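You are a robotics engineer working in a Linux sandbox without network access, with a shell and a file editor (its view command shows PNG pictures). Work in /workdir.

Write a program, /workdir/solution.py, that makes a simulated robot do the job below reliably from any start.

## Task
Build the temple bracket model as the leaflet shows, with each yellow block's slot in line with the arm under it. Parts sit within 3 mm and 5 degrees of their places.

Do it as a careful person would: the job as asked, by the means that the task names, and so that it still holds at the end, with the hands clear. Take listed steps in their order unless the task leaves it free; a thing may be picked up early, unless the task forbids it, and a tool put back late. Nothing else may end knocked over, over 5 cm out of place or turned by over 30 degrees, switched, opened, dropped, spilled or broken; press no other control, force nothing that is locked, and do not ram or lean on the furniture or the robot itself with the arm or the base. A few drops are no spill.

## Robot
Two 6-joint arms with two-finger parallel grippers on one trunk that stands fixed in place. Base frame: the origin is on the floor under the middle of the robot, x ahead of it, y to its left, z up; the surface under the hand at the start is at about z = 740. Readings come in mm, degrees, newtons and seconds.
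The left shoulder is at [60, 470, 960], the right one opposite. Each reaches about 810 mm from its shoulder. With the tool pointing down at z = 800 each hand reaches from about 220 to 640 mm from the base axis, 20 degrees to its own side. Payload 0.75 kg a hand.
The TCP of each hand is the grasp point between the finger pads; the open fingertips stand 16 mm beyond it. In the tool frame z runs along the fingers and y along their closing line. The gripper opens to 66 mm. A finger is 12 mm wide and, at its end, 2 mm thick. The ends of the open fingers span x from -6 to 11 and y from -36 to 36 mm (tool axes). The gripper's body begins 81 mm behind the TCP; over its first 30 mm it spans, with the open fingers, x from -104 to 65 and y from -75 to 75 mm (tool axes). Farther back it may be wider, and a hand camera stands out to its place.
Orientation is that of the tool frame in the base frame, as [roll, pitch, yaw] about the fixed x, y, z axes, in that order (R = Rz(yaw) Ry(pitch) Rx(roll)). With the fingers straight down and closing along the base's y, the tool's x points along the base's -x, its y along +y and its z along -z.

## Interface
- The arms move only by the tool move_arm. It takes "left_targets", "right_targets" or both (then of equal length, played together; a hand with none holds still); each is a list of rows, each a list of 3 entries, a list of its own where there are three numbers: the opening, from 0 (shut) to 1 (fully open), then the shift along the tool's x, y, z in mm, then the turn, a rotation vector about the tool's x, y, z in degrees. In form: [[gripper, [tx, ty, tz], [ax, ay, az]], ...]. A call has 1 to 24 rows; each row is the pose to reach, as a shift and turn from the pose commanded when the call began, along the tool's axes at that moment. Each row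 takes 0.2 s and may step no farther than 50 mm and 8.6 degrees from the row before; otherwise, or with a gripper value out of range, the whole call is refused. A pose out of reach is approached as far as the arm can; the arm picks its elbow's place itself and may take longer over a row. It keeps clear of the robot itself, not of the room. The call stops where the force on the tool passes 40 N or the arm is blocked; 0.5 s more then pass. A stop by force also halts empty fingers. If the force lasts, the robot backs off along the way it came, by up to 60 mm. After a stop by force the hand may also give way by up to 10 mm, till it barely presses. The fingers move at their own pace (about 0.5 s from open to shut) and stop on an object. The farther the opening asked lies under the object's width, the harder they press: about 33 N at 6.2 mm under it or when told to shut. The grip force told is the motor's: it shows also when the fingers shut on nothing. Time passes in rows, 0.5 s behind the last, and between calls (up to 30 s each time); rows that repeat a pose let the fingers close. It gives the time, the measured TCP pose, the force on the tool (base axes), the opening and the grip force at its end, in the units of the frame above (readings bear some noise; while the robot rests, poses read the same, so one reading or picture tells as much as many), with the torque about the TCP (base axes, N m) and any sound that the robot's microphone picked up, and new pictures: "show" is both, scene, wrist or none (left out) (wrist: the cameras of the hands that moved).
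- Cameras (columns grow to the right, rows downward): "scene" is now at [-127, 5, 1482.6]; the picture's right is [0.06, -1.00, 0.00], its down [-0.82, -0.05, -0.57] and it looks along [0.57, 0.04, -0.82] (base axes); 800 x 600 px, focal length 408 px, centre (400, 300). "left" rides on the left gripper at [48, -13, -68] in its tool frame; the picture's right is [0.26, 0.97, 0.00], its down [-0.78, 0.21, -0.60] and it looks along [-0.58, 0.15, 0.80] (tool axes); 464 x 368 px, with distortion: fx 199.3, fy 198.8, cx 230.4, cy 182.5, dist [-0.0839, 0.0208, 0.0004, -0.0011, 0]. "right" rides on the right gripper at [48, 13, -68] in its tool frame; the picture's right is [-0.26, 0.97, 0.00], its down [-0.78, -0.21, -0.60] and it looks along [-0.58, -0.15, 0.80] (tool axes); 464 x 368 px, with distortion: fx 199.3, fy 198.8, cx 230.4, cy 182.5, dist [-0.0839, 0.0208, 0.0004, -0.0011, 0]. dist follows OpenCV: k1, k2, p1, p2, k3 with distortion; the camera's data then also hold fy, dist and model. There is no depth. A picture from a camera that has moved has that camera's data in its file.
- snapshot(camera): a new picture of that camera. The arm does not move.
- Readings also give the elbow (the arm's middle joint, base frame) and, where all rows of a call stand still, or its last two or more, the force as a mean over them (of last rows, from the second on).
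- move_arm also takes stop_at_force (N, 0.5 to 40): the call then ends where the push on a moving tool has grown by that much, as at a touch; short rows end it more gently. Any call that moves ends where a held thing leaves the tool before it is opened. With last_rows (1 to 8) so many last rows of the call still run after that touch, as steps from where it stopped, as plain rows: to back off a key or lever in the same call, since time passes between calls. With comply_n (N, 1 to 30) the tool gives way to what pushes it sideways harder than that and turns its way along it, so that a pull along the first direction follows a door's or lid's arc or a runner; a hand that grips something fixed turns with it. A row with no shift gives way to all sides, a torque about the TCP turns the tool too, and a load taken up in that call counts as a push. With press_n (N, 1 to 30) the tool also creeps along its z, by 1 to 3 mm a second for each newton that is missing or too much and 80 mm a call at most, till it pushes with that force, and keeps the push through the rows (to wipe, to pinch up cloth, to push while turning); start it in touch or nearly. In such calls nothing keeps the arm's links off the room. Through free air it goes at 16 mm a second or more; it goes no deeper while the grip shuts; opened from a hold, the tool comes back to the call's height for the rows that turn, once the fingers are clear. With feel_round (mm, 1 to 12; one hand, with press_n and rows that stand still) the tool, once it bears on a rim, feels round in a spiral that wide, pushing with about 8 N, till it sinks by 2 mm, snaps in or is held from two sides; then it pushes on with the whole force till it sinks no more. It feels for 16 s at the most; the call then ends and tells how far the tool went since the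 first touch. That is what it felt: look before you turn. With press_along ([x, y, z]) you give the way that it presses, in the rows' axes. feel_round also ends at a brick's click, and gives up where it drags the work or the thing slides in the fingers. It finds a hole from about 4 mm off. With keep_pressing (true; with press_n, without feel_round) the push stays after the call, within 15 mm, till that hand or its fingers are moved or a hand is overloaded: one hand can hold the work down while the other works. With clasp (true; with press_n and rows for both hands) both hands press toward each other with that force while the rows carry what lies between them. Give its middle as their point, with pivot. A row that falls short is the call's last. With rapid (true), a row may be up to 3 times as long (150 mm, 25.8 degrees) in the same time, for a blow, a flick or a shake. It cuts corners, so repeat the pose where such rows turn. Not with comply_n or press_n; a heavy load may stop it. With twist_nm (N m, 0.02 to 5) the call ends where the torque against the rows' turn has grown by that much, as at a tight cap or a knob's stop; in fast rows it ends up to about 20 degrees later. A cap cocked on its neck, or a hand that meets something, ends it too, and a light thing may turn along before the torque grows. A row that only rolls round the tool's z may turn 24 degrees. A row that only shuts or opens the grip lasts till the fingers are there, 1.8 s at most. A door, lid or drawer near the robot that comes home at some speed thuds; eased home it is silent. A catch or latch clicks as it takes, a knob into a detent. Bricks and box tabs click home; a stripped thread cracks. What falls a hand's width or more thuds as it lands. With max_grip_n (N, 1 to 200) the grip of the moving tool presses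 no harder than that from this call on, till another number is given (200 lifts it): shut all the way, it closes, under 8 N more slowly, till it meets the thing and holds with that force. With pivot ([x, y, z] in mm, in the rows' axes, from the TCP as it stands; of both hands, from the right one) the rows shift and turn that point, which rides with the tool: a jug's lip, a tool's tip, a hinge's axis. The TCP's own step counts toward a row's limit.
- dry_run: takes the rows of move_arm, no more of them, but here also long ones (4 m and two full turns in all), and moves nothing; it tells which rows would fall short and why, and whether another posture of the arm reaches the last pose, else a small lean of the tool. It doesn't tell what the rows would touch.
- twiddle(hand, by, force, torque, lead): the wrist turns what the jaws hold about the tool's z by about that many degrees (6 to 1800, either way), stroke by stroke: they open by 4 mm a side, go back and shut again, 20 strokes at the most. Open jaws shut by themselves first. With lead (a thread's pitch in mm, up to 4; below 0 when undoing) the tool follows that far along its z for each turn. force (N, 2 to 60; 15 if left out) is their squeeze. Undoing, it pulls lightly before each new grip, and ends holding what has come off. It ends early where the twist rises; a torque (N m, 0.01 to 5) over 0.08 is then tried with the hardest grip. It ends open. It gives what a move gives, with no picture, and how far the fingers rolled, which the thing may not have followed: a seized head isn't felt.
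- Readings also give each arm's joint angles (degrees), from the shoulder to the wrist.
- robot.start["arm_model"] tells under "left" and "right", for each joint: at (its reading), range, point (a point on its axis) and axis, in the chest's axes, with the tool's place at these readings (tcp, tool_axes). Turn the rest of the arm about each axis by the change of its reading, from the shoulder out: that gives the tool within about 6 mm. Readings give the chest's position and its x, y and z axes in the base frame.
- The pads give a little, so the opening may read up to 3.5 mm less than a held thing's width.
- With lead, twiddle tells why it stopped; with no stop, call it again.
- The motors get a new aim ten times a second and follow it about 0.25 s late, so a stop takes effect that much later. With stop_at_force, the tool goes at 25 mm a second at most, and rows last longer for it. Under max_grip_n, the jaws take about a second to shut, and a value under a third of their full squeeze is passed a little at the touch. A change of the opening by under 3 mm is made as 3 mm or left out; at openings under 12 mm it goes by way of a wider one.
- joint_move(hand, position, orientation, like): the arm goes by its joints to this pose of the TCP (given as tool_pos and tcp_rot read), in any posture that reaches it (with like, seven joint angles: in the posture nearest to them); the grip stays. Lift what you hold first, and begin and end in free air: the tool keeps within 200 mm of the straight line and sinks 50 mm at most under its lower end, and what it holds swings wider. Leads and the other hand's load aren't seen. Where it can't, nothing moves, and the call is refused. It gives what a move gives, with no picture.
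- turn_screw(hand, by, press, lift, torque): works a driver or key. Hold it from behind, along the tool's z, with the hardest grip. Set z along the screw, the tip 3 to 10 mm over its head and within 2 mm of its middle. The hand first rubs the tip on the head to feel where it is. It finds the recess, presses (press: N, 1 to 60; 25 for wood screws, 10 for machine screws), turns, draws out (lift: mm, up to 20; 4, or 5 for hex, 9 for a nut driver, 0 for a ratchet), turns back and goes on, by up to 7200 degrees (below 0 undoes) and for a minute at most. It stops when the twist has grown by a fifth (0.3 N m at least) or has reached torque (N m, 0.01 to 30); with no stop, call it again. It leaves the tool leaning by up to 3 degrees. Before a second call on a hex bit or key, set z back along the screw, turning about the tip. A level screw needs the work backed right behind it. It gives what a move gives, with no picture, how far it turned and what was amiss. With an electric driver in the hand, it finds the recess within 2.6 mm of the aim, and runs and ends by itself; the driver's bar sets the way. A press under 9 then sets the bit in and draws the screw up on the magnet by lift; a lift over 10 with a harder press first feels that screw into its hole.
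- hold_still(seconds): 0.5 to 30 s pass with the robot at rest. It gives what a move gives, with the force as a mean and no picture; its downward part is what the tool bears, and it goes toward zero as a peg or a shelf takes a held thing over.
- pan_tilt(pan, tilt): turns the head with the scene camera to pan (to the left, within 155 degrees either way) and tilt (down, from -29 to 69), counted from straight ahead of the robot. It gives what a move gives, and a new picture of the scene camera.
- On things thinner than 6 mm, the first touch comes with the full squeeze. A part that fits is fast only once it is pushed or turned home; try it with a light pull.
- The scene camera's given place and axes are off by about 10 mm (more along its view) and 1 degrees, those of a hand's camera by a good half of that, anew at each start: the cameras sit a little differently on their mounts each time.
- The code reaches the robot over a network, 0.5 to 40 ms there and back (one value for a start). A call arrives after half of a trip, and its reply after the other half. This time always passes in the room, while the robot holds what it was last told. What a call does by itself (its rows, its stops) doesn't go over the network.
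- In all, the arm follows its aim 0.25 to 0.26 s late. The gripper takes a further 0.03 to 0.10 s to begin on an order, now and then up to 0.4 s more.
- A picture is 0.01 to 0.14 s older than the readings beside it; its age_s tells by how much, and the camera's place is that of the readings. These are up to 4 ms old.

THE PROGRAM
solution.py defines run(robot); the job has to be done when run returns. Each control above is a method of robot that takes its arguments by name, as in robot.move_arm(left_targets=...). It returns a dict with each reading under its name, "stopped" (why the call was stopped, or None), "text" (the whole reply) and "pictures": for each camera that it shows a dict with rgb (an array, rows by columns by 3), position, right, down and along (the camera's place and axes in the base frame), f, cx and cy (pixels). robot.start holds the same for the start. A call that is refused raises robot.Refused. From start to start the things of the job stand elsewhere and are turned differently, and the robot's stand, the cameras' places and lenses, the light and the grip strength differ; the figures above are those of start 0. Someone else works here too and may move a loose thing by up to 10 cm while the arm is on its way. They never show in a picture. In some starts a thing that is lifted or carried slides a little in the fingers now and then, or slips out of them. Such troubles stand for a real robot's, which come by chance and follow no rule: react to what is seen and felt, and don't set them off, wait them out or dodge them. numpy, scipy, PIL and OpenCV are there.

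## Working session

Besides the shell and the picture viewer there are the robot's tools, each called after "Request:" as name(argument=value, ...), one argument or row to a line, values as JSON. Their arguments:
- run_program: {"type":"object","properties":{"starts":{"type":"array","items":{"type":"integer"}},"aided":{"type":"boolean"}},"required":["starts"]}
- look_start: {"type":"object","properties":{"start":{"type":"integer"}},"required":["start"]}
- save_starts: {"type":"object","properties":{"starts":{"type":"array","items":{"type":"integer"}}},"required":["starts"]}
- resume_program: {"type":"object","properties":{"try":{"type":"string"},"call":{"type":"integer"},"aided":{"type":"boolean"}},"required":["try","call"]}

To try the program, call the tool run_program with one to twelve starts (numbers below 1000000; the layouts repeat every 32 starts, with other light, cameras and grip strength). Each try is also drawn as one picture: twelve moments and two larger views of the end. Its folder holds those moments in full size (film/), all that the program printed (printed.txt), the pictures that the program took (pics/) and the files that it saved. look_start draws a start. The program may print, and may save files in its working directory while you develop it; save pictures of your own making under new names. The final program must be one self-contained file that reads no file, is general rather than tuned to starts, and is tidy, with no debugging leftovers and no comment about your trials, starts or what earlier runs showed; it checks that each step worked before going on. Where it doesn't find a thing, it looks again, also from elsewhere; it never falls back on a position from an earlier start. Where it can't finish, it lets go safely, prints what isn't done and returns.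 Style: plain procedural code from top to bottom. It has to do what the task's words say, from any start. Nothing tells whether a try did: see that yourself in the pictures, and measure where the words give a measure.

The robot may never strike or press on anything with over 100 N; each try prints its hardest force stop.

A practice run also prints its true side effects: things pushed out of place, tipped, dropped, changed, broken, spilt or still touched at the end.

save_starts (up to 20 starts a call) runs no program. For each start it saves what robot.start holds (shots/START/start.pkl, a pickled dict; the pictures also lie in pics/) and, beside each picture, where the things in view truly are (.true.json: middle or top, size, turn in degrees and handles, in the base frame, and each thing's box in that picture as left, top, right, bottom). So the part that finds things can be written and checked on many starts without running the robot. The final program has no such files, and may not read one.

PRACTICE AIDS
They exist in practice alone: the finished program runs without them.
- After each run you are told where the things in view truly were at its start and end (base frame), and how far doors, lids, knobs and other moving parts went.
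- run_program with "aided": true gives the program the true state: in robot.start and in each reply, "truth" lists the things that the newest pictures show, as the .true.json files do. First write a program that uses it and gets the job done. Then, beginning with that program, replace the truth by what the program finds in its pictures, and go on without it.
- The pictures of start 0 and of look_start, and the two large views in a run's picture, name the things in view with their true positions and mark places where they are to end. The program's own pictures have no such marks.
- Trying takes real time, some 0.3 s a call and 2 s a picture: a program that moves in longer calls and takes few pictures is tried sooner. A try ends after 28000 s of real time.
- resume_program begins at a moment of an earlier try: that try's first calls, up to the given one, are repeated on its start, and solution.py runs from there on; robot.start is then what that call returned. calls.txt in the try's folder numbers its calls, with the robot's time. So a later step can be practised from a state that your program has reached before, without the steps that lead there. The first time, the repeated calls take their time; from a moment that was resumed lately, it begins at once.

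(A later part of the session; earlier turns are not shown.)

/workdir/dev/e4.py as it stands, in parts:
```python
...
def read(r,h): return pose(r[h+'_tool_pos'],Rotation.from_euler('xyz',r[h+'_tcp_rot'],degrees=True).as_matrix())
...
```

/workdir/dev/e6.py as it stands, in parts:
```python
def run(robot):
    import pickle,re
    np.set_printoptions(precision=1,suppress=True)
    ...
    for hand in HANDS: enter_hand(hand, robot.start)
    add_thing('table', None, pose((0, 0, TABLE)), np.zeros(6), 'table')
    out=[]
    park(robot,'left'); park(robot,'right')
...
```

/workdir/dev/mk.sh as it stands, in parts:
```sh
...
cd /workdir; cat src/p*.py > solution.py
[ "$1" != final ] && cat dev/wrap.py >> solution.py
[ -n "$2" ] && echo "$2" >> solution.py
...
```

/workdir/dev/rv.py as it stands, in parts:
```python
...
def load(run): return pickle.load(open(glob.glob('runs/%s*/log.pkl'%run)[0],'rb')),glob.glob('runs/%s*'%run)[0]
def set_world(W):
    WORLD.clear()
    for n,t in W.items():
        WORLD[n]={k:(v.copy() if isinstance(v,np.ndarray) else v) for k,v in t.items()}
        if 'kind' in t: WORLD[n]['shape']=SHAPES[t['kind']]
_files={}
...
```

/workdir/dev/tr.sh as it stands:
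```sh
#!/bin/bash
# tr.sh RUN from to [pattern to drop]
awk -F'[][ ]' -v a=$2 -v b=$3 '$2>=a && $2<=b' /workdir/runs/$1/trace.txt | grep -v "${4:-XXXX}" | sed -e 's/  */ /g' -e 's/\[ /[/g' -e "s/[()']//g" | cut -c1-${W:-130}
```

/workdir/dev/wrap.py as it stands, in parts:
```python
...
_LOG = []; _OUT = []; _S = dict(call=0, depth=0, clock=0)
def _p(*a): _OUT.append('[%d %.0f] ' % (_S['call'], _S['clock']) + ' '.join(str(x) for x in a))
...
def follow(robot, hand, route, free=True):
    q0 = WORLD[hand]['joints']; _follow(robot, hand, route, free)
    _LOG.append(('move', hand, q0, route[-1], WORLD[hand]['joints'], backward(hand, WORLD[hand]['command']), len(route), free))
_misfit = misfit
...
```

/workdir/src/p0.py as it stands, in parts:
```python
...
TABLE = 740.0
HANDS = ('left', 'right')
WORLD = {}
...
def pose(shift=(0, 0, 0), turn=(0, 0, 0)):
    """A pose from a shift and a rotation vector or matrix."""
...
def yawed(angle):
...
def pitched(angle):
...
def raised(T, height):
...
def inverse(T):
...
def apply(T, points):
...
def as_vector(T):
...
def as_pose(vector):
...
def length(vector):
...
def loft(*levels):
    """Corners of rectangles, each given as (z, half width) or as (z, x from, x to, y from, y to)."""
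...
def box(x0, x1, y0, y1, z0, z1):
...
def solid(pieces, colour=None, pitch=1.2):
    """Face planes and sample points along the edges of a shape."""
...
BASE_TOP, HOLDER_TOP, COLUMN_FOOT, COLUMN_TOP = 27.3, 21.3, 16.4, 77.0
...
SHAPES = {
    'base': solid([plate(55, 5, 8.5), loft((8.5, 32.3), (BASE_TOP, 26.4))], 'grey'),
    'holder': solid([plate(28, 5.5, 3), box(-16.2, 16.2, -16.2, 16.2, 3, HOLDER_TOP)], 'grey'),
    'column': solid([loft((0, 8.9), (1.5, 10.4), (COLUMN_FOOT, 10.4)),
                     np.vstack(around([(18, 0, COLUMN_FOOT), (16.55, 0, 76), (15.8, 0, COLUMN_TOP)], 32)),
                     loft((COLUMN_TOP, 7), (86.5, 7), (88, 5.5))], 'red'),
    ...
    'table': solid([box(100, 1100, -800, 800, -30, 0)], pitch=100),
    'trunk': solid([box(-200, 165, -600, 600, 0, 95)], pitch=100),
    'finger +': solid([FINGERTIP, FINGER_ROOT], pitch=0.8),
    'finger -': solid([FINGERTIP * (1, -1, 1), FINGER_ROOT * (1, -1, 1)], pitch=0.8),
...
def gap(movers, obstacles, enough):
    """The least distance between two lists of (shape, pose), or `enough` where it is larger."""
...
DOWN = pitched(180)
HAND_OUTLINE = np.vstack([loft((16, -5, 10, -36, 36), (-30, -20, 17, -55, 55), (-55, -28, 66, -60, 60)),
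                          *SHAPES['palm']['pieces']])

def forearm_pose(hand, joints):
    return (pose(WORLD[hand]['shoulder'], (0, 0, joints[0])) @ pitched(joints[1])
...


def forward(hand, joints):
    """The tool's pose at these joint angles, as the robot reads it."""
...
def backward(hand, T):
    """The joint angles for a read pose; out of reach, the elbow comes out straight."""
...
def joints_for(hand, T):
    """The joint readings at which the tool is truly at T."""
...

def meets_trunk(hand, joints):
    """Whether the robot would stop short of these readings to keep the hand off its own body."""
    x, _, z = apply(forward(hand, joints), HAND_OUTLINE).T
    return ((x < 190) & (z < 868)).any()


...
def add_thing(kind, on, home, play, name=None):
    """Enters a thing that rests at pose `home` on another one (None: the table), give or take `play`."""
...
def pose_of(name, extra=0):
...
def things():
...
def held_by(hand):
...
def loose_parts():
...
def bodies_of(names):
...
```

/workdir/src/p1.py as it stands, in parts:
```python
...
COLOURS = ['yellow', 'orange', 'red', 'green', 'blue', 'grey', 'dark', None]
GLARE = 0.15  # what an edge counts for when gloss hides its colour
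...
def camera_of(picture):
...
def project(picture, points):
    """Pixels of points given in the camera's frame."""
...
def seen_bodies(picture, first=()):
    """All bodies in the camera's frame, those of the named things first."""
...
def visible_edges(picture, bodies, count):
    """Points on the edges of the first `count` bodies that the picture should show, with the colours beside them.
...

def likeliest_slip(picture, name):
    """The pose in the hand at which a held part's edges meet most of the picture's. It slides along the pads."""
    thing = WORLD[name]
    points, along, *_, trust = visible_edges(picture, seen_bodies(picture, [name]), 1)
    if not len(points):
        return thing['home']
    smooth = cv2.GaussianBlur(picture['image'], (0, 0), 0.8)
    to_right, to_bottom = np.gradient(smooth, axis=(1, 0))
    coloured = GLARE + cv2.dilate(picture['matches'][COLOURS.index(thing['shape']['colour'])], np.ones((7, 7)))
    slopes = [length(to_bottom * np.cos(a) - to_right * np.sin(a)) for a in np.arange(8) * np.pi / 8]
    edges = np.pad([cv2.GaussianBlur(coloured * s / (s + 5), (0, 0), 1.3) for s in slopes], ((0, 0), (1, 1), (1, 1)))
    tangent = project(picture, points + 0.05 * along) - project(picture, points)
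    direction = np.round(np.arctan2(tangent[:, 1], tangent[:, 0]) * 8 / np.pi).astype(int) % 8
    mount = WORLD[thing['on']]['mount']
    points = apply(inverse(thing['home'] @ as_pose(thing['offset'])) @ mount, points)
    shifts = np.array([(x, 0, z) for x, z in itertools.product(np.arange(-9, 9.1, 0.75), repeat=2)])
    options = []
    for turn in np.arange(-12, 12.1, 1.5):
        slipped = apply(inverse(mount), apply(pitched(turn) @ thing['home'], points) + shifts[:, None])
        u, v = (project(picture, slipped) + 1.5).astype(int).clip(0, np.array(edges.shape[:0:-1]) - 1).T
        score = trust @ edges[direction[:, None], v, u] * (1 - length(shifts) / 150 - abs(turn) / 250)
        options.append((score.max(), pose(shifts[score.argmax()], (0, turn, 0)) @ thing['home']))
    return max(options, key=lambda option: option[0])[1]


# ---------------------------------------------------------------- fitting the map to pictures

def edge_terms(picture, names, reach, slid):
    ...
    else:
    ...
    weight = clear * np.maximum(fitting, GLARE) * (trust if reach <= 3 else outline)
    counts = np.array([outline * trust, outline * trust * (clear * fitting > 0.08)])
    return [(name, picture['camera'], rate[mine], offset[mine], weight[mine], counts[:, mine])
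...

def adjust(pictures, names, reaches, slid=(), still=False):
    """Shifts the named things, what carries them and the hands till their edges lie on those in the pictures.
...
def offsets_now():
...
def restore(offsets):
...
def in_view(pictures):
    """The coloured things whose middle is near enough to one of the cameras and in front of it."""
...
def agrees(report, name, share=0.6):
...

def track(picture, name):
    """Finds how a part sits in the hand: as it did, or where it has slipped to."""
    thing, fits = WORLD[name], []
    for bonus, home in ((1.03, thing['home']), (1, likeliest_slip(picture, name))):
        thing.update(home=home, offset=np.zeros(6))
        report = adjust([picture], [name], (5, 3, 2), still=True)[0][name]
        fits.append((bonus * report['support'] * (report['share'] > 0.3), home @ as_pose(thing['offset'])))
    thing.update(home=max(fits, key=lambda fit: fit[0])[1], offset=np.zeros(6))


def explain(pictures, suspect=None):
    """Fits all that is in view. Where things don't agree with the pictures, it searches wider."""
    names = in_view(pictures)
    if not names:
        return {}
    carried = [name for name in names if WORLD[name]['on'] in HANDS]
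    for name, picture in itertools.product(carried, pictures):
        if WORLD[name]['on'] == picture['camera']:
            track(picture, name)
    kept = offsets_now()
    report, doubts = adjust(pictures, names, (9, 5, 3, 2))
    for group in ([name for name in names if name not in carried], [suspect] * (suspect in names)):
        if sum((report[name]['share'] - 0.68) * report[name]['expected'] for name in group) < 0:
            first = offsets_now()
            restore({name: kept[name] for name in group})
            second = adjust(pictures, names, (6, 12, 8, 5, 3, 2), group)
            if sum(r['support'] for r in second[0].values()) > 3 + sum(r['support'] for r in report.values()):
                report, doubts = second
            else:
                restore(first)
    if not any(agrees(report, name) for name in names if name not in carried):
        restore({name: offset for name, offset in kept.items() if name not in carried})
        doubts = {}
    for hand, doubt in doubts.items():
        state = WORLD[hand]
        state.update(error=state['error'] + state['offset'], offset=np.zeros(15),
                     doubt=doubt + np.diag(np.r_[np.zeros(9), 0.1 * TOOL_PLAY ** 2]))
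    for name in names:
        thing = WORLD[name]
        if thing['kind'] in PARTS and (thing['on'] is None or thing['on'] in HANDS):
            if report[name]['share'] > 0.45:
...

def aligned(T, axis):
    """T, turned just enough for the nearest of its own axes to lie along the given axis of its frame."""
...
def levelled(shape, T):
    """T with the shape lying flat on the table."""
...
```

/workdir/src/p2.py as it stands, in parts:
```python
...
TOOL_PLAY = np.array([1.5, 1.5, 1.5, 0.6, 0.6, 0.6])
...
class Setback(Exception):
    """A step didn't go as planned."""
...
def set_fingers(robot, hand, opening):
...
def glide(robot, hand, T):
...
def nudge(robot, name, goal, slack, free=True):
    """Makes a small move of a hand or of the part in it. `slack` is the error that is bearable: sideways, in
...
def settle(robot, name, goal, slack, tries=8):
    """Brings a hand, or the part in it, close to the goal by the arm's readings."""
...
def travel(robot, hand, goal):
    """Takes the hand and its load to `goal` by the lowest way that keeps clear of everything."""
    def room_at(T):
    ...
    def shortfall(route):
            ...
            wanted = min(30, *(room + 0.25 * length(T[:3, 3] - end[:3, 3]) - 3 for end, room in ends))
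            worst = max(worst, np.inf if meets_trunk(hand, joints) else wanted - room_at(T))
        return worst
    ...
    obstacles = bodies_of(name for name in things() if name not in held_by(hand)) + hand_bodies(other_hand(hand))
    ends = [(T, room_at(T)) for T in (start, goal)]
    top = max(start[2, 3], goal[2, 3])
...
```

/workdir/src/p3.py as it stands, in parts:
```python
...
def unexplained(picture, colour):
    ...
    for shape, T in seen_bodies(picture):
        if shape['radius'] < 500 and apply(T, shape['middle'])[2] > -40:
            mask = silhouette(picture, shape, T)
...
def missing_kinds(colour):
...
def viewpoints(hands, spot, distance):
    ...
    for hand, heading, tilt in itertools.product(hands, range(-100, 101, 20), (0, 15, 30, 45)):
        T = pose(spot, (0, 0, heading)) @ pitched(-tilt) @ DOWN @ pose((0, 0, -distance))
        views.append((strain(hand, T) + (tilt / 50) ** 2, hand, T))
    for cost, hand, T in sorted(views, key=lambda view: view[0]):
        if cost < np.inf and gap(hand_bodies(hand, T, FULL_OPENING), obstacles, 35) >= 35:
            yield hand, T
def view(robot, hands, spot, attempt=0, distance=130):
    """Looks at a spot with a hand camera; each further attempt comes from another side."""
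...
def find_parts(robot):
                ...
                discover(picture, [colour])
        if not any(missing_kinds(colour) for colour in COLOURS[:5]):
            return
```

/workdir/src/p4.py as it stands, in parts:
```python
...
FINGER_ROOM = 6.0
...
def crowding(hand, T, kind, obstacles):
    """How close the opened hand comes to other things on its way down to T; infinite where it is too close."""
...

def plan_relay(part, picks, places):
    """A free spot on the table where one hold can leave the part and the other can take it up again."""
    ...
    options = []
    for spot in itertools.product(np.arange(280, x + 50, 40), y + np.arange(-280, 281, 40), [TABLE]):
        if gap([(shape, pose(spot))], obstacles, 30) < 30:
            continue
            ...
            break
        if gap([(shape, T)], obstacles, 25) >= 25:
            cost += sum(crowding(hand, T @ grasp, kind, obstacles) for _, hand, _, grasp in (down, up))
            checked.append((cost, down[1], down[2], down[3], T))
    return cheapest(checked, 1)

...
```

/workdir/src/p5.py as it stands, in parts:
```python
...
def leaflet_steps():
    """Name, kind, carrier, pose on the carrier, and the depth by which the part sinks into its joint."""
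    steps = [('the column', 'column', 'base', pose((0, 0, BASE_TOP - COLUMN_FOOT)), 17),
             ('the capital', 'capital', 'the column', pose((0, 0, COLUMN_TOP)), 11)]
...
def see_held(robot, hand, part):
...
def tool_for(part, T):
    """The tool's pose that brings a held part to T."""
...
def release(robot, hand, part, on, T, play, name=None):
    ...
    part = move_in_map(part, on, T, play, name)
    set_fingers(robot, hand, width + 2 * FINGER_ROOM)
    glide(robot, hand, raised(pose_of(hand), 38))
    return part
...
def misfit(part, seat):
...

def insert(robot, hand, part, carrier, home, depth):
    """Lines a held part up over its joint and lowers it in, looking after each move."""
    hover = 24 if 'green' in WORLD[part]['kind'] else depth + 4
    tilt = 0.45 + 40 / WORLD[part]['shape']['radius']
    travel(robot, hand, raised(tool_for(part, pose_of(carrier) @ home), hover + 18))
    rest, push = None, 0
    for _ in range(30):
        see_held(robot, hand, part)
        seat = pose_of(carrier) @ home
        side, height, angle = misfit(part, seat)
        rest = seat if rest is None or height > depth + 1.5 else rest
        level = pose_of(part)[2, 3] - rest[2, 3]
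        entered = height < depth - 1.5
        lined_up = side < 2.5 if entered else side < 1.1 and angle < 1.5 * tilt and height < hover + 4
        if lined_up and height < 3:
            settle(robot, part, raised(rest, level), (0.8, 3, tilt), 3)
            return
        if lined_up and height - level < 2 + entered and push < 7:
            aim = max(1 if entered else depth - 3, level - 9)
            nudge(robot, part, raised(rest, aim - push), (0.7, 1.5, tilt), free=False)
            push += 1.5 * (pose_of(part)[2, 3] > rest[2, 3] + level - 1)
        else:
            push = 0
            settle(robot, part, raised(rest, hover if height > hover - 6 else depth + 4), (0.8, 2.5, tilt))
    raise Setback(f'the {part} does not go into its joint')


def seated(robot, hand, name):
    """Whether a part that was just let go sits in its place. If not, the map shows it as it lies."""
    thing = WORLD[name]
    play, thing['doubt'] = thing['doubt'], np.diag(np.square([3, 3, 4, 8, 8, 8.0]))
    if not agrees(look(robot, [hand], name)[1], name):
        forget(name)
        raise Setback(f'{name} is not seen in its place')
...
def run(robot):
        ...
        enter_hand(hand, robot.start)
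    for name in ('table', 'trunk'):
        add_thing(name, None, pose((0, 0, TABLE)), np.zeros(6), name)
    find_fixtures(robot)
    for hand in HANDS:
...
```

View /workdir/pics/a.png

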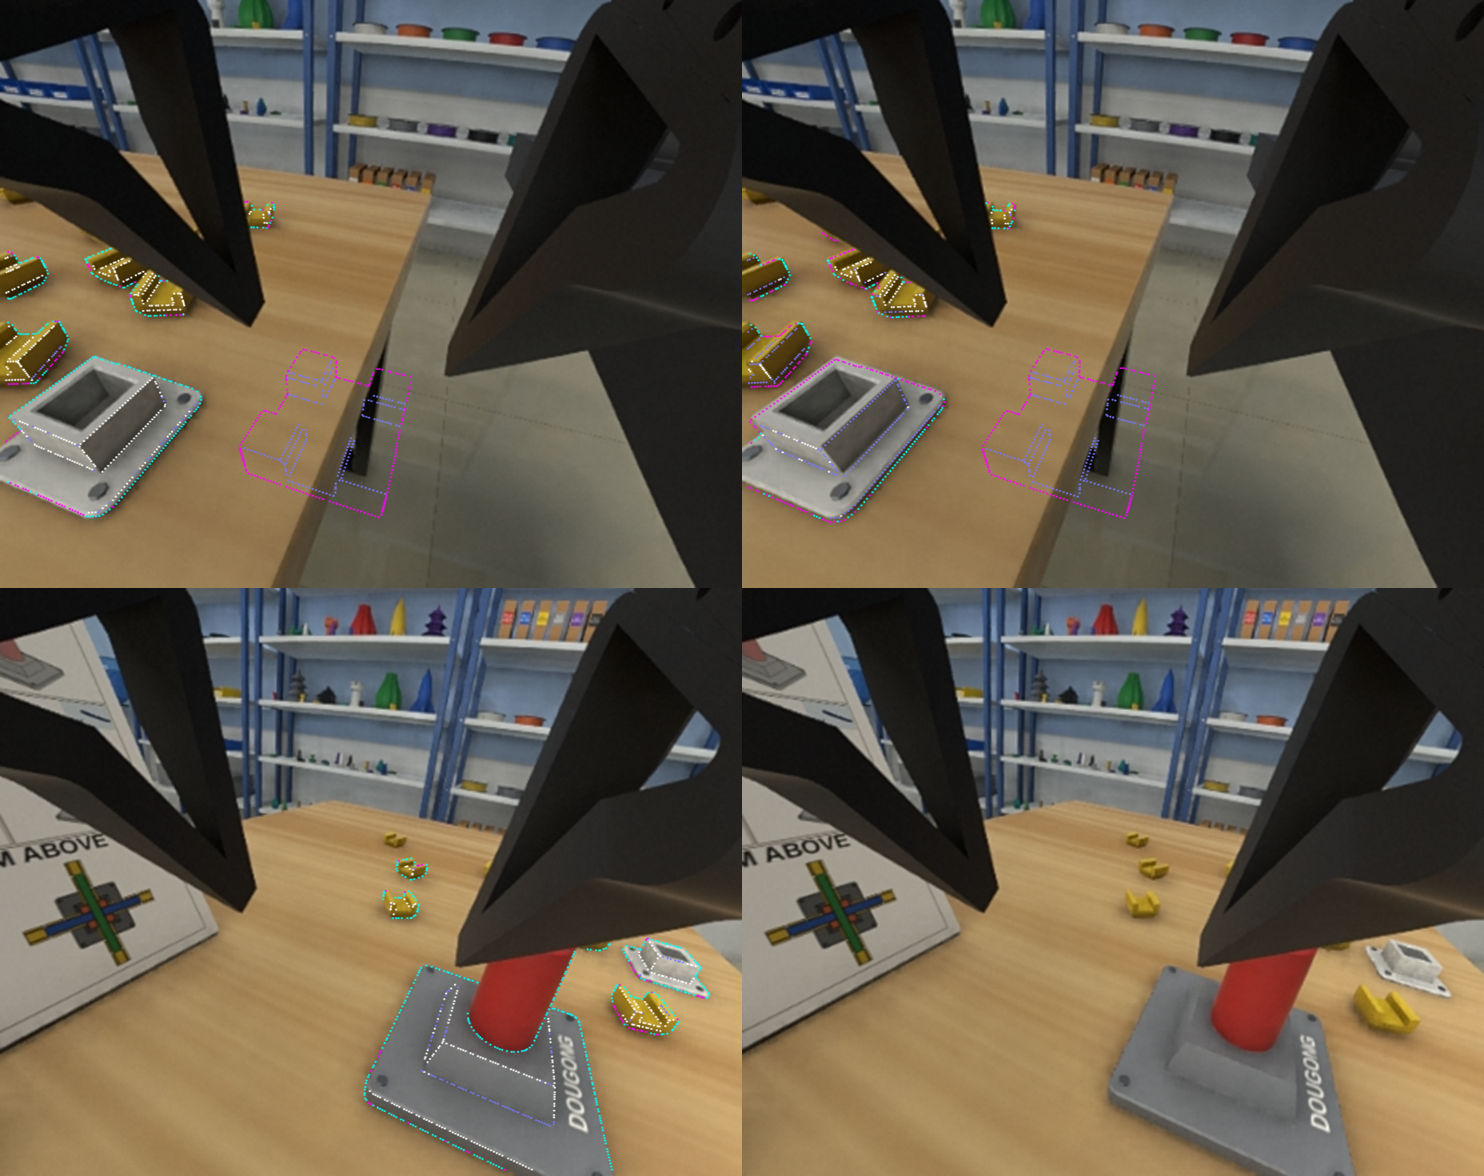

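```bash
cd /workdir && grep -n "SETBACK in [pi]\|STOP\|SHORT\|===" runs/019_start13/trace.txt | cut -c1-150; dev/tr.sh 019_start13 268 312 "travel\|nudge\|glide"
```

```text
33:[31 62] build_step =========== the column
68:[58 89] build_step =========== the capital
100:[83 118] build_step =========== the short blue
130:[106 143] build_step =========== the short green
179:[144 179] build_step =========== the far block on the short green
214:[176 227] build_step =========== the right block on the short blue
228:[189 246] SETBACK in insert the block 3 is not seen in the fingers
243:[202 268] build_step =========== the right block on the short blue
273:[227 298] build_step =========== the left block on the short blue
309:[258 333] build_step =========== the near block on the short green
341:[284 364] build_step =========== the middle blue
348:[289 375] SETBACK in pick the middle blue 1 is not where it was
355:[294 386] build_step =========== the middle blue
363:[301 400] SETBACK in pick the middle blue 1 is not where it was
370:[306 411] build_step =========== the middle blue
378:[313 424] SETBACK in pick the middle blue 1 is not where it was
385:[318 435] build_step =========== the middle blue
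393:[325 448] SETBACK in pick the middle blue 1 is not where it was
400:[330 460] build_step =========== the middle blue
408:[337 473] SETBACK in pick the middle blue 1 is not where it was
[269 345] look r, [0.4 0.2 0.1 0.2 -0. 0.1] 0.4s base:102/0.26 column:44/0.63 k1:90/0.50
[269 345] insert 
[273 355] look r, [1.1 0.3 -1.5 0.2 0.3 0.1] 0.3s k6:38/0.71 sG:48/0.69 k1:55/0.91
[273 355] misfit [-2.5 0.3 30.1 -0.1 1.2 -2.6] side 2.5
[276 358] look r, [-0.2 0. -0.9 -0.2 0.2 -0.1] 0.3s k4:22/0.54 k6:36/0.62 right/sB:9/0.69 k1:76/0.96
[276 358] misfit [-1. -0.5 9.5 -0. 0.3 -0.7] side 1.0
[278 359] look r, [0.2 -0. -0.2 -0.1 0.1 -0.1] 0.3s k4:15/0.55 k6:33/0.75 k1:86/0.91
[278 359] misfit [0.2 -0.5 4.7 -0.1 1.1 2.5] side 0.5
[280 360] look r, [0.1 -0.1 0. -0.1 0. -0. ] 0.3s k4:19/0.53 k5:45/0.70 k6:33/0.68 left/sB:11/0.72 k1:84/0.96
[280 360] misfit [-1.1 0.3 1.4 -0.3 0.1 2.3] side 1.1
[281 361] release 
[283 364] seated 
[284 364] look r, [-0.2 -0.5 -0.1 -0.1 0. 0.1] 0.1s sG:25/0.39 right/sB:49/0.70 near/sG:94/0.81
[284 364] misfit [-1.4 -0.1 2.3 -0.4 -0.1 -0. ] side 1.4
[284 364] build_step =========== the middle blue
[284 364] plan middle blue 1 [338.3 66. 94.9] cost 1.1 right tcp [-17.9 0. 28. ] z [0.3 0. -0.9] relay None 2.1s
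[284 364] pick 
[287 374] look r, [0.6 -1.6 -0.1 -0.1 -0.2 -0.3] 0.1s mB1:81/0.84 mG1:131/0.34
[289 375] look r, [-0.1 -0.1 0.3 -0.1 -0.1 0.1] 0.2s mB1:146/0.51 mG1:118/0.26
[289 375] SETBACK in pick the middle blue 1 is not where it was
[289 375] SETBACK in build_step the middle blue 1 is not where it was
[289 375] free_hands 
[290 376] find_parts 
[294 386] discover scene [mB1, [340. 64.9 96. ]]
[294 386] build_step =========== the middle blue
[294 386] plan middle blue 1 [340. 64.9 96. ] cost 1.2 right tcp [14.5 0. 28. ] z [0.5 0. -0.9] relay None 2.1s
[294 386] pick 
[298 398] look r, [1.3 -1.2 0.7 -0.1 0.2 -0.2] 0.1s mG1:152/0.52 mB1:75/0.69
[301 400] look r, [0.4 -0.2 0.1 -0. 0.1 -0.1] 0.2s mG1:130/0.60 mB1:120/0.47
[301 400] SETBACK in pick the middle blue 1 is not where it was
[301 400] SETBACK in build_step the middle blue 1 is not where it was
[301 400] free_hands 
[302 401] find_parts 
[306 411] discover scene [mB1, [340. 64.7 96. ]]
[306 411] build_step =========== the middle blue
[306 411] plan middle blue 1 [340. 64.7 96. ] cost 1.1 right tcp [-19.5 0. 28. ] z [0.5 0. -0.9] relay None 2.1s
[306 411] pick 
[310 422] look r, [0.2 -0.1 -0.5 -0.2 -0.1 0. ] 0.0s mG1:134/0.40 mB1:77/0.81
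```

```bash
cd /workdir && dev/tr.sh 019_start13 184 200 "travel" | head -12; python3 dev/rv.py 019_start13 289 289n 189 284
```

```text
[184 240] look r, [0.3 -0.1 0.1 0.1 0. 0. ] 0.2s base:76/0.29 lG1:10/0.10 k9:90/0.61 column:78/0.71 capital:31/0.55 sG:15/0.27
[186 243] glide [0. 0. 35.] err [0. -0.5 -0.5 -0.2 0.1 0.2]
[187 243] look r, [0.3 0.3 -0.1 0. -0.1 -0.1] 0.3s base:44/0.61 lG1:12/0.58 k5:51/0.71 sB:27/0.46 sG:44/0.49 far/sG:16/0.00 k3:84/
[187 243] insert 
[189 246] look r, [-0.5 -0.1 -0.9 0. 0.3 0.1] 0.3s lB1:19/0.71 k3:81/0.40
[189 246] SETBACK in insert the block 3 is not seen in the fingers
[189 246] SETBACK in build_step the block 3 is not seen in the fingers
[189 246] free_hands 
[190 248] glide [0. 0. 35.] err [0.4 -0.8 1. -0.2 -0.1 0.1]
[190 248] set_down 
[193 253] look r, [0. 0. 0. 0. 0. 0.] 0.3s mB1:72/0.11 k3:95/0.97
[194 255] glide [0.8 -1.8 -22.9] err [-0.4 0.8 0.8 0.1 0. -0.2]
```

View /workdir/pics/a.png

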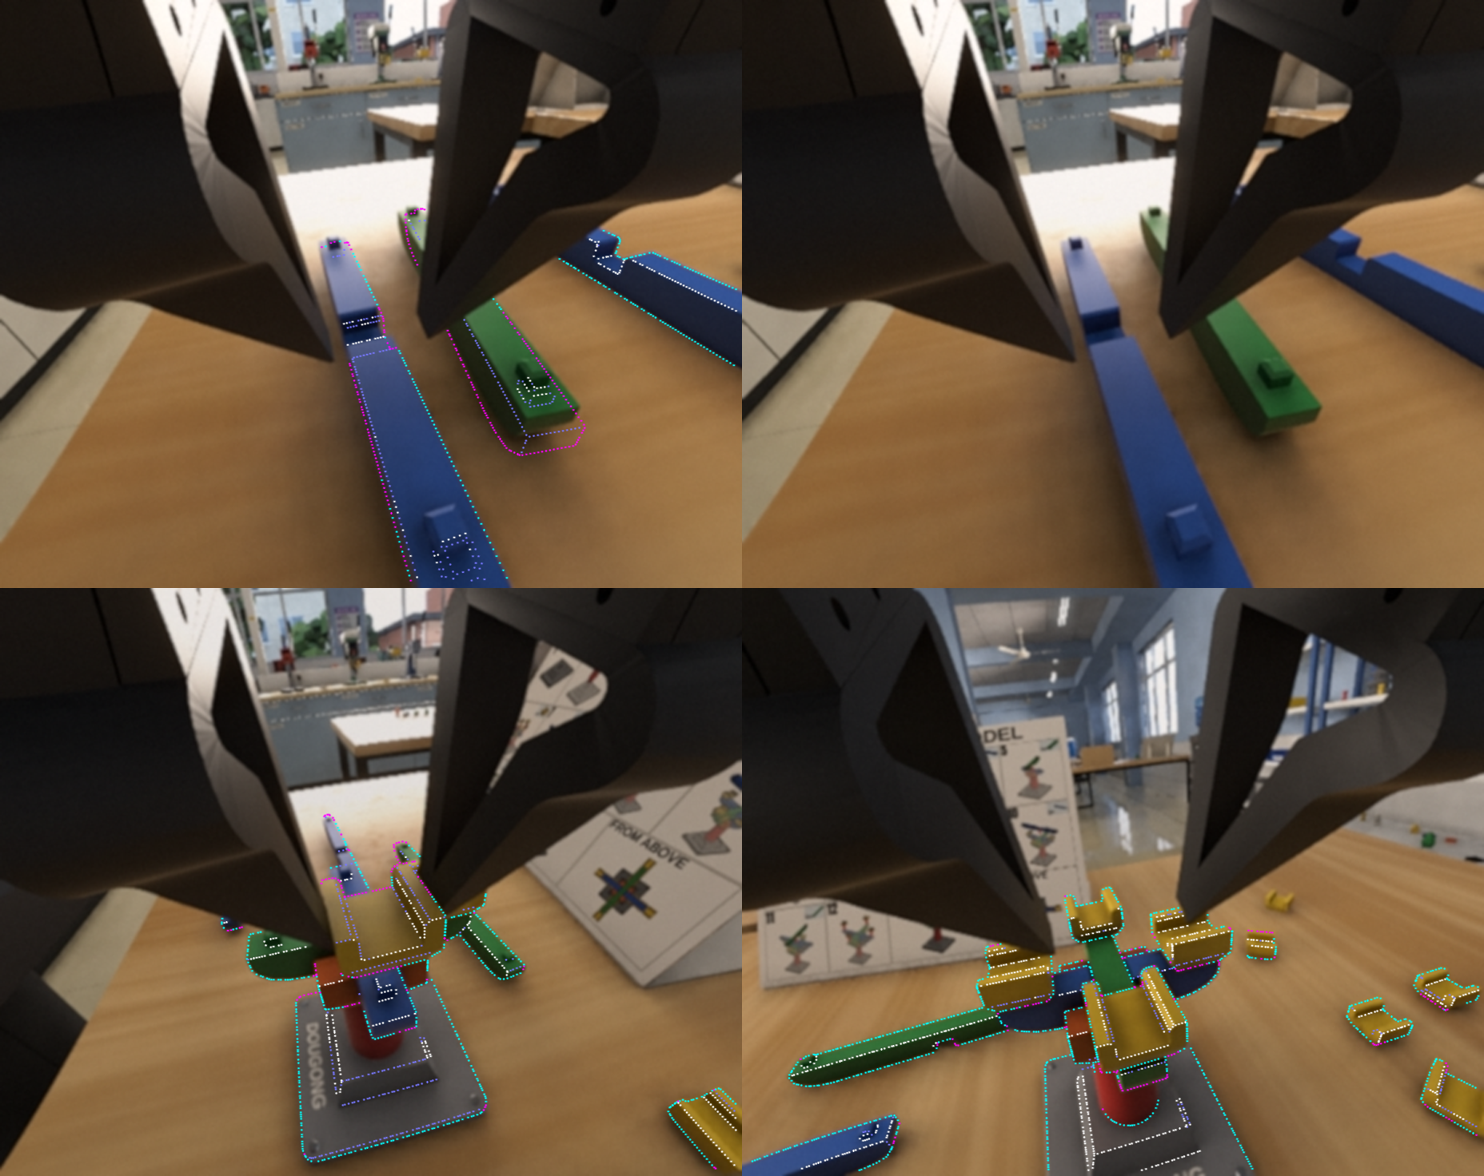

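```bash
cd /workdir && python3 - <<'E'
s=open('src/p0.py').read()
s=s.replace("""    'trunk': solid([box(-200, 165, -600, 600, 0, 95)], pitch=100),
""","")
old=s[s.index("HAND_OUTLINE ="):s.index("def forearm_pose")]
s=s.replace(old,"""HAND_OUTLINE = np.vstack([loft((16, -6, 11, -36, 36), (-30, -20, 17, -55, 55), (-81, -42, 36, -75, 75)),
                          box(-104, 65, -25, 25, -125, -81), box(30, 65, -25, 25, -81, -55),
                          box(-36, 36, -40, 40, -165, -140)])


""")
s=s.replace('''def meets_trunk(hand, joints):
    """Whether the robot would stop short of these readings to keep the hand off its own body."""
    x, _, z = apply(forward(hand, joints), HAND_OUTLINE).T
    return ((x < 190) & (z < 868)).any()
''','''def meets_trunk(hand, joints, points=HAND_OUTLINE):
    """Whether points that ride on the tool come too close to the robot's own body."""
    x, _, z = apply(forward(hand, joints), points).T
    return ((x < 184) & (z < 853)).any()
''')
open('src/p0.py','w').write(s)

s=open('src/p1.py').read()
s=s.replace("counts = np.array([outline * trust, outline * trust * (clear * fitting > 0.08)])","counts = outline * trust * np.array([np.ones(len(clear)), np.maximum(clear * fitting > 0.08, 0.7 * (clear > 0.35))])")
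old=s[s.index("def likeliest_slip"):s.index("# ---------------------------------------------------------------- fitting the map")]
new='''def likeliest_slip(picture, name):
    """The pose at which a part's edges meet most of the picture's, when it slides along the pads or the level."""
    shape, T = WORLD[name]['shape'], pose_of(name)
    points, along, *_, trust = visible_edges(picture, seen_bodies(picture, [name]), 1)
    if not len(points):
        return T
    to_right, to_bottom = np.gradient(cv2.GaussianBlur(picture['image'], (0, 0), 0.8), axis=(1, 0))
    coloured = GLARE + cv2.dilate(picture['matches'][COLOURS.index(shape['colour'])], np.ones((7, 7)))
    slopes = [length(to_bottom * np.cos(a) - to_right * np.sin(a)) for a in np.arange(8) * np.pi / 8]
    edges = np.pad([cv2.GaussianBlur(coloured * s / (s + 5), (0, 0), 1.3) for s in slopes], ((0, 0), (1, 1), (1, 1)))
    tangent = project(picture, points + 0.05 * along) - project(picture, points)
    direction = np.round(np.arctan2(tangent[:, 1], tangent[:, 0]) * 8 / np.pi).astype(int) % 8
    carrier = WORLD[name]['on']
    plane = pose_of(carrier) @ pose(turn=(90, 0, 0)) if carrier in HANDS else pose(T[:3, 3])
    to_camera = inverse(camera_of(picture)) @ plane
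    points = apply(inverse(to_camera), points)
    shifts = np.array([(x, y, 0) for x, y in itertools.product(np.arange(-9, 9.1, 0.75), repeat=2)])
    options = []
    for turn in np.arange(-8, 9) * (1.5 if carrier in HANDS or shape['radius'] < 50 else 0.6):
        slipped = apply(to_camera, apply(yawed(turn), points) + shifts[:, None])
        u, v = (project(picture, slipped.astype('f4')) + 1.5).astype(int).clip(0, np.array(edges.shape[:0:-1]) - 1).T
        score = trust @ edges[direction[:, None], v, u] * (1 - length(shifts) / 400 - abs(turn) / 400)
        options.append((score.max(), pose(shifts[score.argmax()], (0, 0, turn))))
    return plane @ max(options, key=lambda option: option[0])[1] @ inverse(plane) @ T


'''
s=s.replace(old,new)
old=s[s.index("def track("):s.index("def aligned(")]
new='''def track(picture, name):
    """Fits one part alone, from where it is thought to be and from where it may have slipped to."""
    thing = WORLD[name]
    slipped = as_vector(inverse(pose_of(thing['on']) @ thing['home']) @ likeliest_slip(picture, name))
    fits = [(0, thing['offset'])]
    for bonus, offset in ((1.02, thing['offset']), (1, slipped)):
        thing['offset'] = offset
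        report = adjust([picture], [name], (4, 3, 2), still=True)[0][name]
        fits.append((bonus * report['support'] * (report['share'] > 0.45), thing['offset']))
    thing['offset'] = max(fits, key=lambda fit: fit[0])[1]


def accept_offset(name):
    """A loose or held part is from now on expected where it was fitted."""
    thing = WORLD[name]
    thing.update(home=thing['home'] @ as_pose(thing['offset']), offset=np.zeros(6))
    if thing['on'] is None:
        thing['home'] = levelled(thing['shape'], thing['home'])


def explain(pictures, suspect=None):
    """Fits all that is in view. Where things don't agree with the pictures, it searches wider."""
    names = in_view(pictures)
    if not names:
        return {}
    carried = [name for name in names if WORLD[name]['on'] in HANDS]
    loose = [name for name in names if name in loose_parts()]
    for name in carried:
        track(pictures[0], name)
        accept_offset(name)
    kept = offsets_now()
    report, doubts = adjust(pictures, names, (9, 5, 3, 2))
    for group in ([name for name in names if name not in carried], [suspect] * (suspect in names)):
        if sum((report[name]['share'] - 0.7) * report[name]['expected'] for name in group) < 0:
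            first = offsets_now()
            restore({name: kept[name] for name in group})
            second = adjust(pictures, names, (6, 12, 8, 5, 3, 2), group)
            if sum(r['support'] for r in second[0].values()) > 3 + sum(r['support'] for r in report.values()):
                report, doubts = second
            else:
                restore(first)
    strays = [name for name in names if name == suspect
              or name in loose and report[name]['expected'] > 40 and report[name]['share'] < 0.7]
    for name in strays:
        track(pictures[0], name)
    if strays:
        report, doubts = adjust(pictures, names, (3, 2))
    if not any(agrees(report, name) for name in names if name not in carried):
        restore({name: offset for name, offset in kept.items() if name not in carried})
        doubts = {}
    for hand, doubt in doubts.items():
        state = WORLD[hand]
        state.update(error=state['error'] + state['offset'], offset=np.zeros(15),
                     doubt=doubt + np.diag(np.r_[np.zeros(9), 0.1 * TOOL_PLAY ** 2]))
    for name in carried + loose:
        WORLD[name]['offset'] = WORLD[name]['offset'] * (report[name]['share'] > 0.5)
        accept_offset(name)
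    return report


'''
s=s.replace(old,new)
open('src/p1.py','w').write(s)

s=open('src/p2.py').read()
s=s.replace("np.inf if meets_trunk(hand, joints) else wanted - room_at(T))","np.inf if meets_trunk(hand, joints, outline) else wanted - room_at(T))")
s=s.replace("""    ends = [(T, room_at(T))""","""    outline = np.vstack([HAND_OUTLINE] + [apply(WORLD[name]['home'], WORLD[name]['shape']['skin']) for name in held_by(hand)])
    ends = [(T, room_at(T))""")
open('src/p2.py','w').write(s)

s=open('src/p3.py').read()
s=s.replace("if shape['radius'] < 500 and apply","if shape is not SHAPES['table'] and apply")
open('src/p3.py','w').write(s)

s=open('src/p4.py').read()
s=s.replace('''def plan_relay(''','''def on_table(shape, T):
    """Whether a shape lies among the places where things stood at first, and so clear of the table's edges."""
    sides = WORLD['table']['sides']
    return (apply(T, shape['skin'])[:, :2] @ sides[:, :2].T + sides[:, 2]).max() < 3


def plan_relay(''')
s=s.replace("np.arange(280, x + 50, 40), y + np.arange(-280, 281, 40), [TABLE]):","x + np.arange(-200, 100, 25), y + np.arange(-300, 301, 30), [TABLE]):")
s=s.replace("if gap([(shape, pose(spot))], obstacles, 30) < 30:","if gap([(SHAPES['block'], pose(spot))], obstacles, 22) < 22:")
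s=s.replace("""            T = pose(spot, (0, 0, heading))
""","""            T = pose(spot, (0, 0, heading))
            if not on_table(shape, T) or gap([(shape, T)], obstacles, 22) < 22:
                continue
""")
s=s.replace("""        if gap([(shape, T)], obstacles, 25) >= 25:
            cost += sum(crowding(hand, T @ grasp, kind, obstacles) for _, hand, _, grasp in (down, up))
            checked.append((cost, down[1], down[2], down[3], T))
""","""        cost += sum(crowding(hand, T @ grasp, kind, obstacles) for _, hand, _, grasp in (down, up))
        checked.append((cost + 5 * (kind == 'column'), down[1], down[2], down[3], T))
""")
open('src/p4.py','w').write(s)

s=open('src/p5.py').read()
s=s.replace("BASE_TOP - COLUMN_FOOT)), 17)","BASE_TOP - COLUMN_FOOT)), COLUMN_FOOT)")
s=s.replace("""    set_fingers(robot, hand, width + 2 * FINGER_ROOM)
    glide(""","""    for room in (2, FINGER_ROOM):
        set_fingers(robot, hand, width + 2 * room)
    glide(""")
old=s[s.index("def insert("):s.index("def seated(")]
new='''def insert(robot, hand, part, carrier, home, depth):
    """Lines a held part up over its joint and lowers it in, looking after each move.

    The model gives way to a push of a newton, so the hand goes only a little beyond where the part stops.
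    A part that stops on the chamfers of its joint slides home when it is let go.
    """
    hover = 24 if 'green' in WORLD[part]['kind'] else depth + 4
    tilt = 0.45 + 40 / WORLD[part]['shape']['radius']
    travel(robot, hand, raised(tool_for(part, pose_of(carrier) @ home), hover + 18))
    rest, before, stalls = None, np.inf, 0
    for _ in range(30):
        see_held(robot, hand, part)
        seat = pose_of(carrier) @ home
        side, height, angle = misfit(part, seat)
        rest = seat if rest is None or height > depth + 1.5 else rest
        level = pose_of(part)[2, 3] - rest[2, 3]
        stalls = stalls + 1 if height > before - 1 else 0
        blocked = stalls >= 2 or height - level > 2.5
        entered = height < depth - 2.5
        if height < 2.5 or blocked and (entered or side < 1.4 and height < depth - 0.3):
            settle(robot, part, raised(rest, level), (0.8, 3, tilt), 2 * entered)
            return
        if not blocked and (entered or side < (1.5 if height < depth + 1 else 1) and angle < 1.5 * tilt and height < hover + 4):
            aim = max(0.5, level - 7) if entered else max(depth - 4, level - 9)
            nudge(robot, part, raised(rest, aim), (0.7, 1.5, tilt), free=False)
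            before = height
        else:
            settle(robot, part, raised(rest, hover if height > hover - 6 else depth + 4), (0.7, 2.5, tilt))
            before = np.inf
    raise Setback(f'the {part} does not go into its joint')


'''
s=s.replace(old,new)
s=s.replace("""    for name in ('table', 'trunk'):
        add_thing(name, None, pose((0, 0, TABLE)), np.zeros(6), name)
""","""    add_thing('table', None, pose((0, 0, TABLE)), np.zeros(6), 'table')
""")
open('src/p5.py','w').write(s)
s=open('src/p3.py').read()
s=s.replace("""        if not any(missing_kinds(colour) for colour in COLOURS[:5]):
            return
""","""        if not any(missing_kinds(colour) for colour in COLOURS[:5]):
            break
    footprints = [apply(T, shape['skin'])[:, :2] for shape, T in bodies_of(things()) if shape['colour']]
    WORLD['table'].setdefault('sides', ConvexHull(np.vstack(footprints)).equations)
""")
open('src/p3.py','w').write(s)
s=open('dev/wrap.py').read()
s=s.replace("backward(hand, WORLD[hand]['command']), len","None if WORLD[hand]['command'] is None else backward(hand, WORLD[hand]['command']), len")
s=s.replace("    _LOG.append(('move'","    if WORLD[hand]['command'] is None: _p('DESYNC', WORLD[hand]['joints'] - route[-1])\n    _LOG.append(('move'")
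open('dev/wrap.py','w').write(s)
s=open('dev/rv.py').read()
s=s.replace("""    for n,t in W.items():
""","""    for n,t in W.items():
        if n=='trunk': continue
""")
open('dev/rv.py','w').write(s)
E
cat > dev/w7.py <<'E'
from rv import *
L,d=load('016'); set_world(L[-1][2])
for h in HANDS: WORLD[h]['error']*=0
out=pickle.load(open('runs/018_start1/log.pkl','rb'))
for y,z,heading,tilt,r in out:
    if r is None or 'body' not in r[1] or y<-100: continue
    for x in range(400,100,-1):
        T=pose((x,y,z),(0,0,heading))@pitched(-tilt)@DOWN
        if meets_trunk('right',joints_for('right',T)): break
    print((z,heading,tilt),x-r[0],end='; ')
E
python3 dev/w7.py; echo; time python3 dev/rv.py 019_start13 287r 289r 189r 301r
```

```text
(762, 0, 0) 13.0; (762, 90, 0) 7.0; (762, 0, 30) 26.0; (762, 0, 50) 8.0; (762, 60, 30) 12.0; (762, 150, 0) 55.0; (800, 0, 0) 3.0; (800, 90, 0) 4.0; (800, 0, 30) 15.0; (800, 0, 50) 38.0; (800, 60, 30) 28.0; (800, 150, 0) 3.0; (840, 0, 0) 4.0; (840, 90, 0) 1.0; (840, 0, 30) -4.0; (840, 0, 50) 94.0; (840, 60, 30) -5.0; (840, 150, 0) 3.0; 
long blue 1:89/1.00 middle blue 1:81/0.84 long green 1:7/1.00 middle green 1:130/0.57
long blue 1:65/0.97 middle blue 1:147/0.56 long green 1:0/0.00 middle green 1:114/0.64
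base:145/0.93 long blue 1:19/0.71 middle blue 1:3/0.78 long green 1:53/0.87 middle green 1:0/0.00 block 1:31/0.97 block 2:0/0.00 the column:1/1.00 the capital:32/0.89 the short blue:31/0.83 the short green:36/0.98 the far block on the short green:13/0.96 block 3:81/0.78
long blue 1:55/1.00 long green 1:0/0.00 middle green 1:131/0.77 middle blue 1:120/0.50
real	0m3.318s
user	0m3.463s
sys	0m0.124s
```

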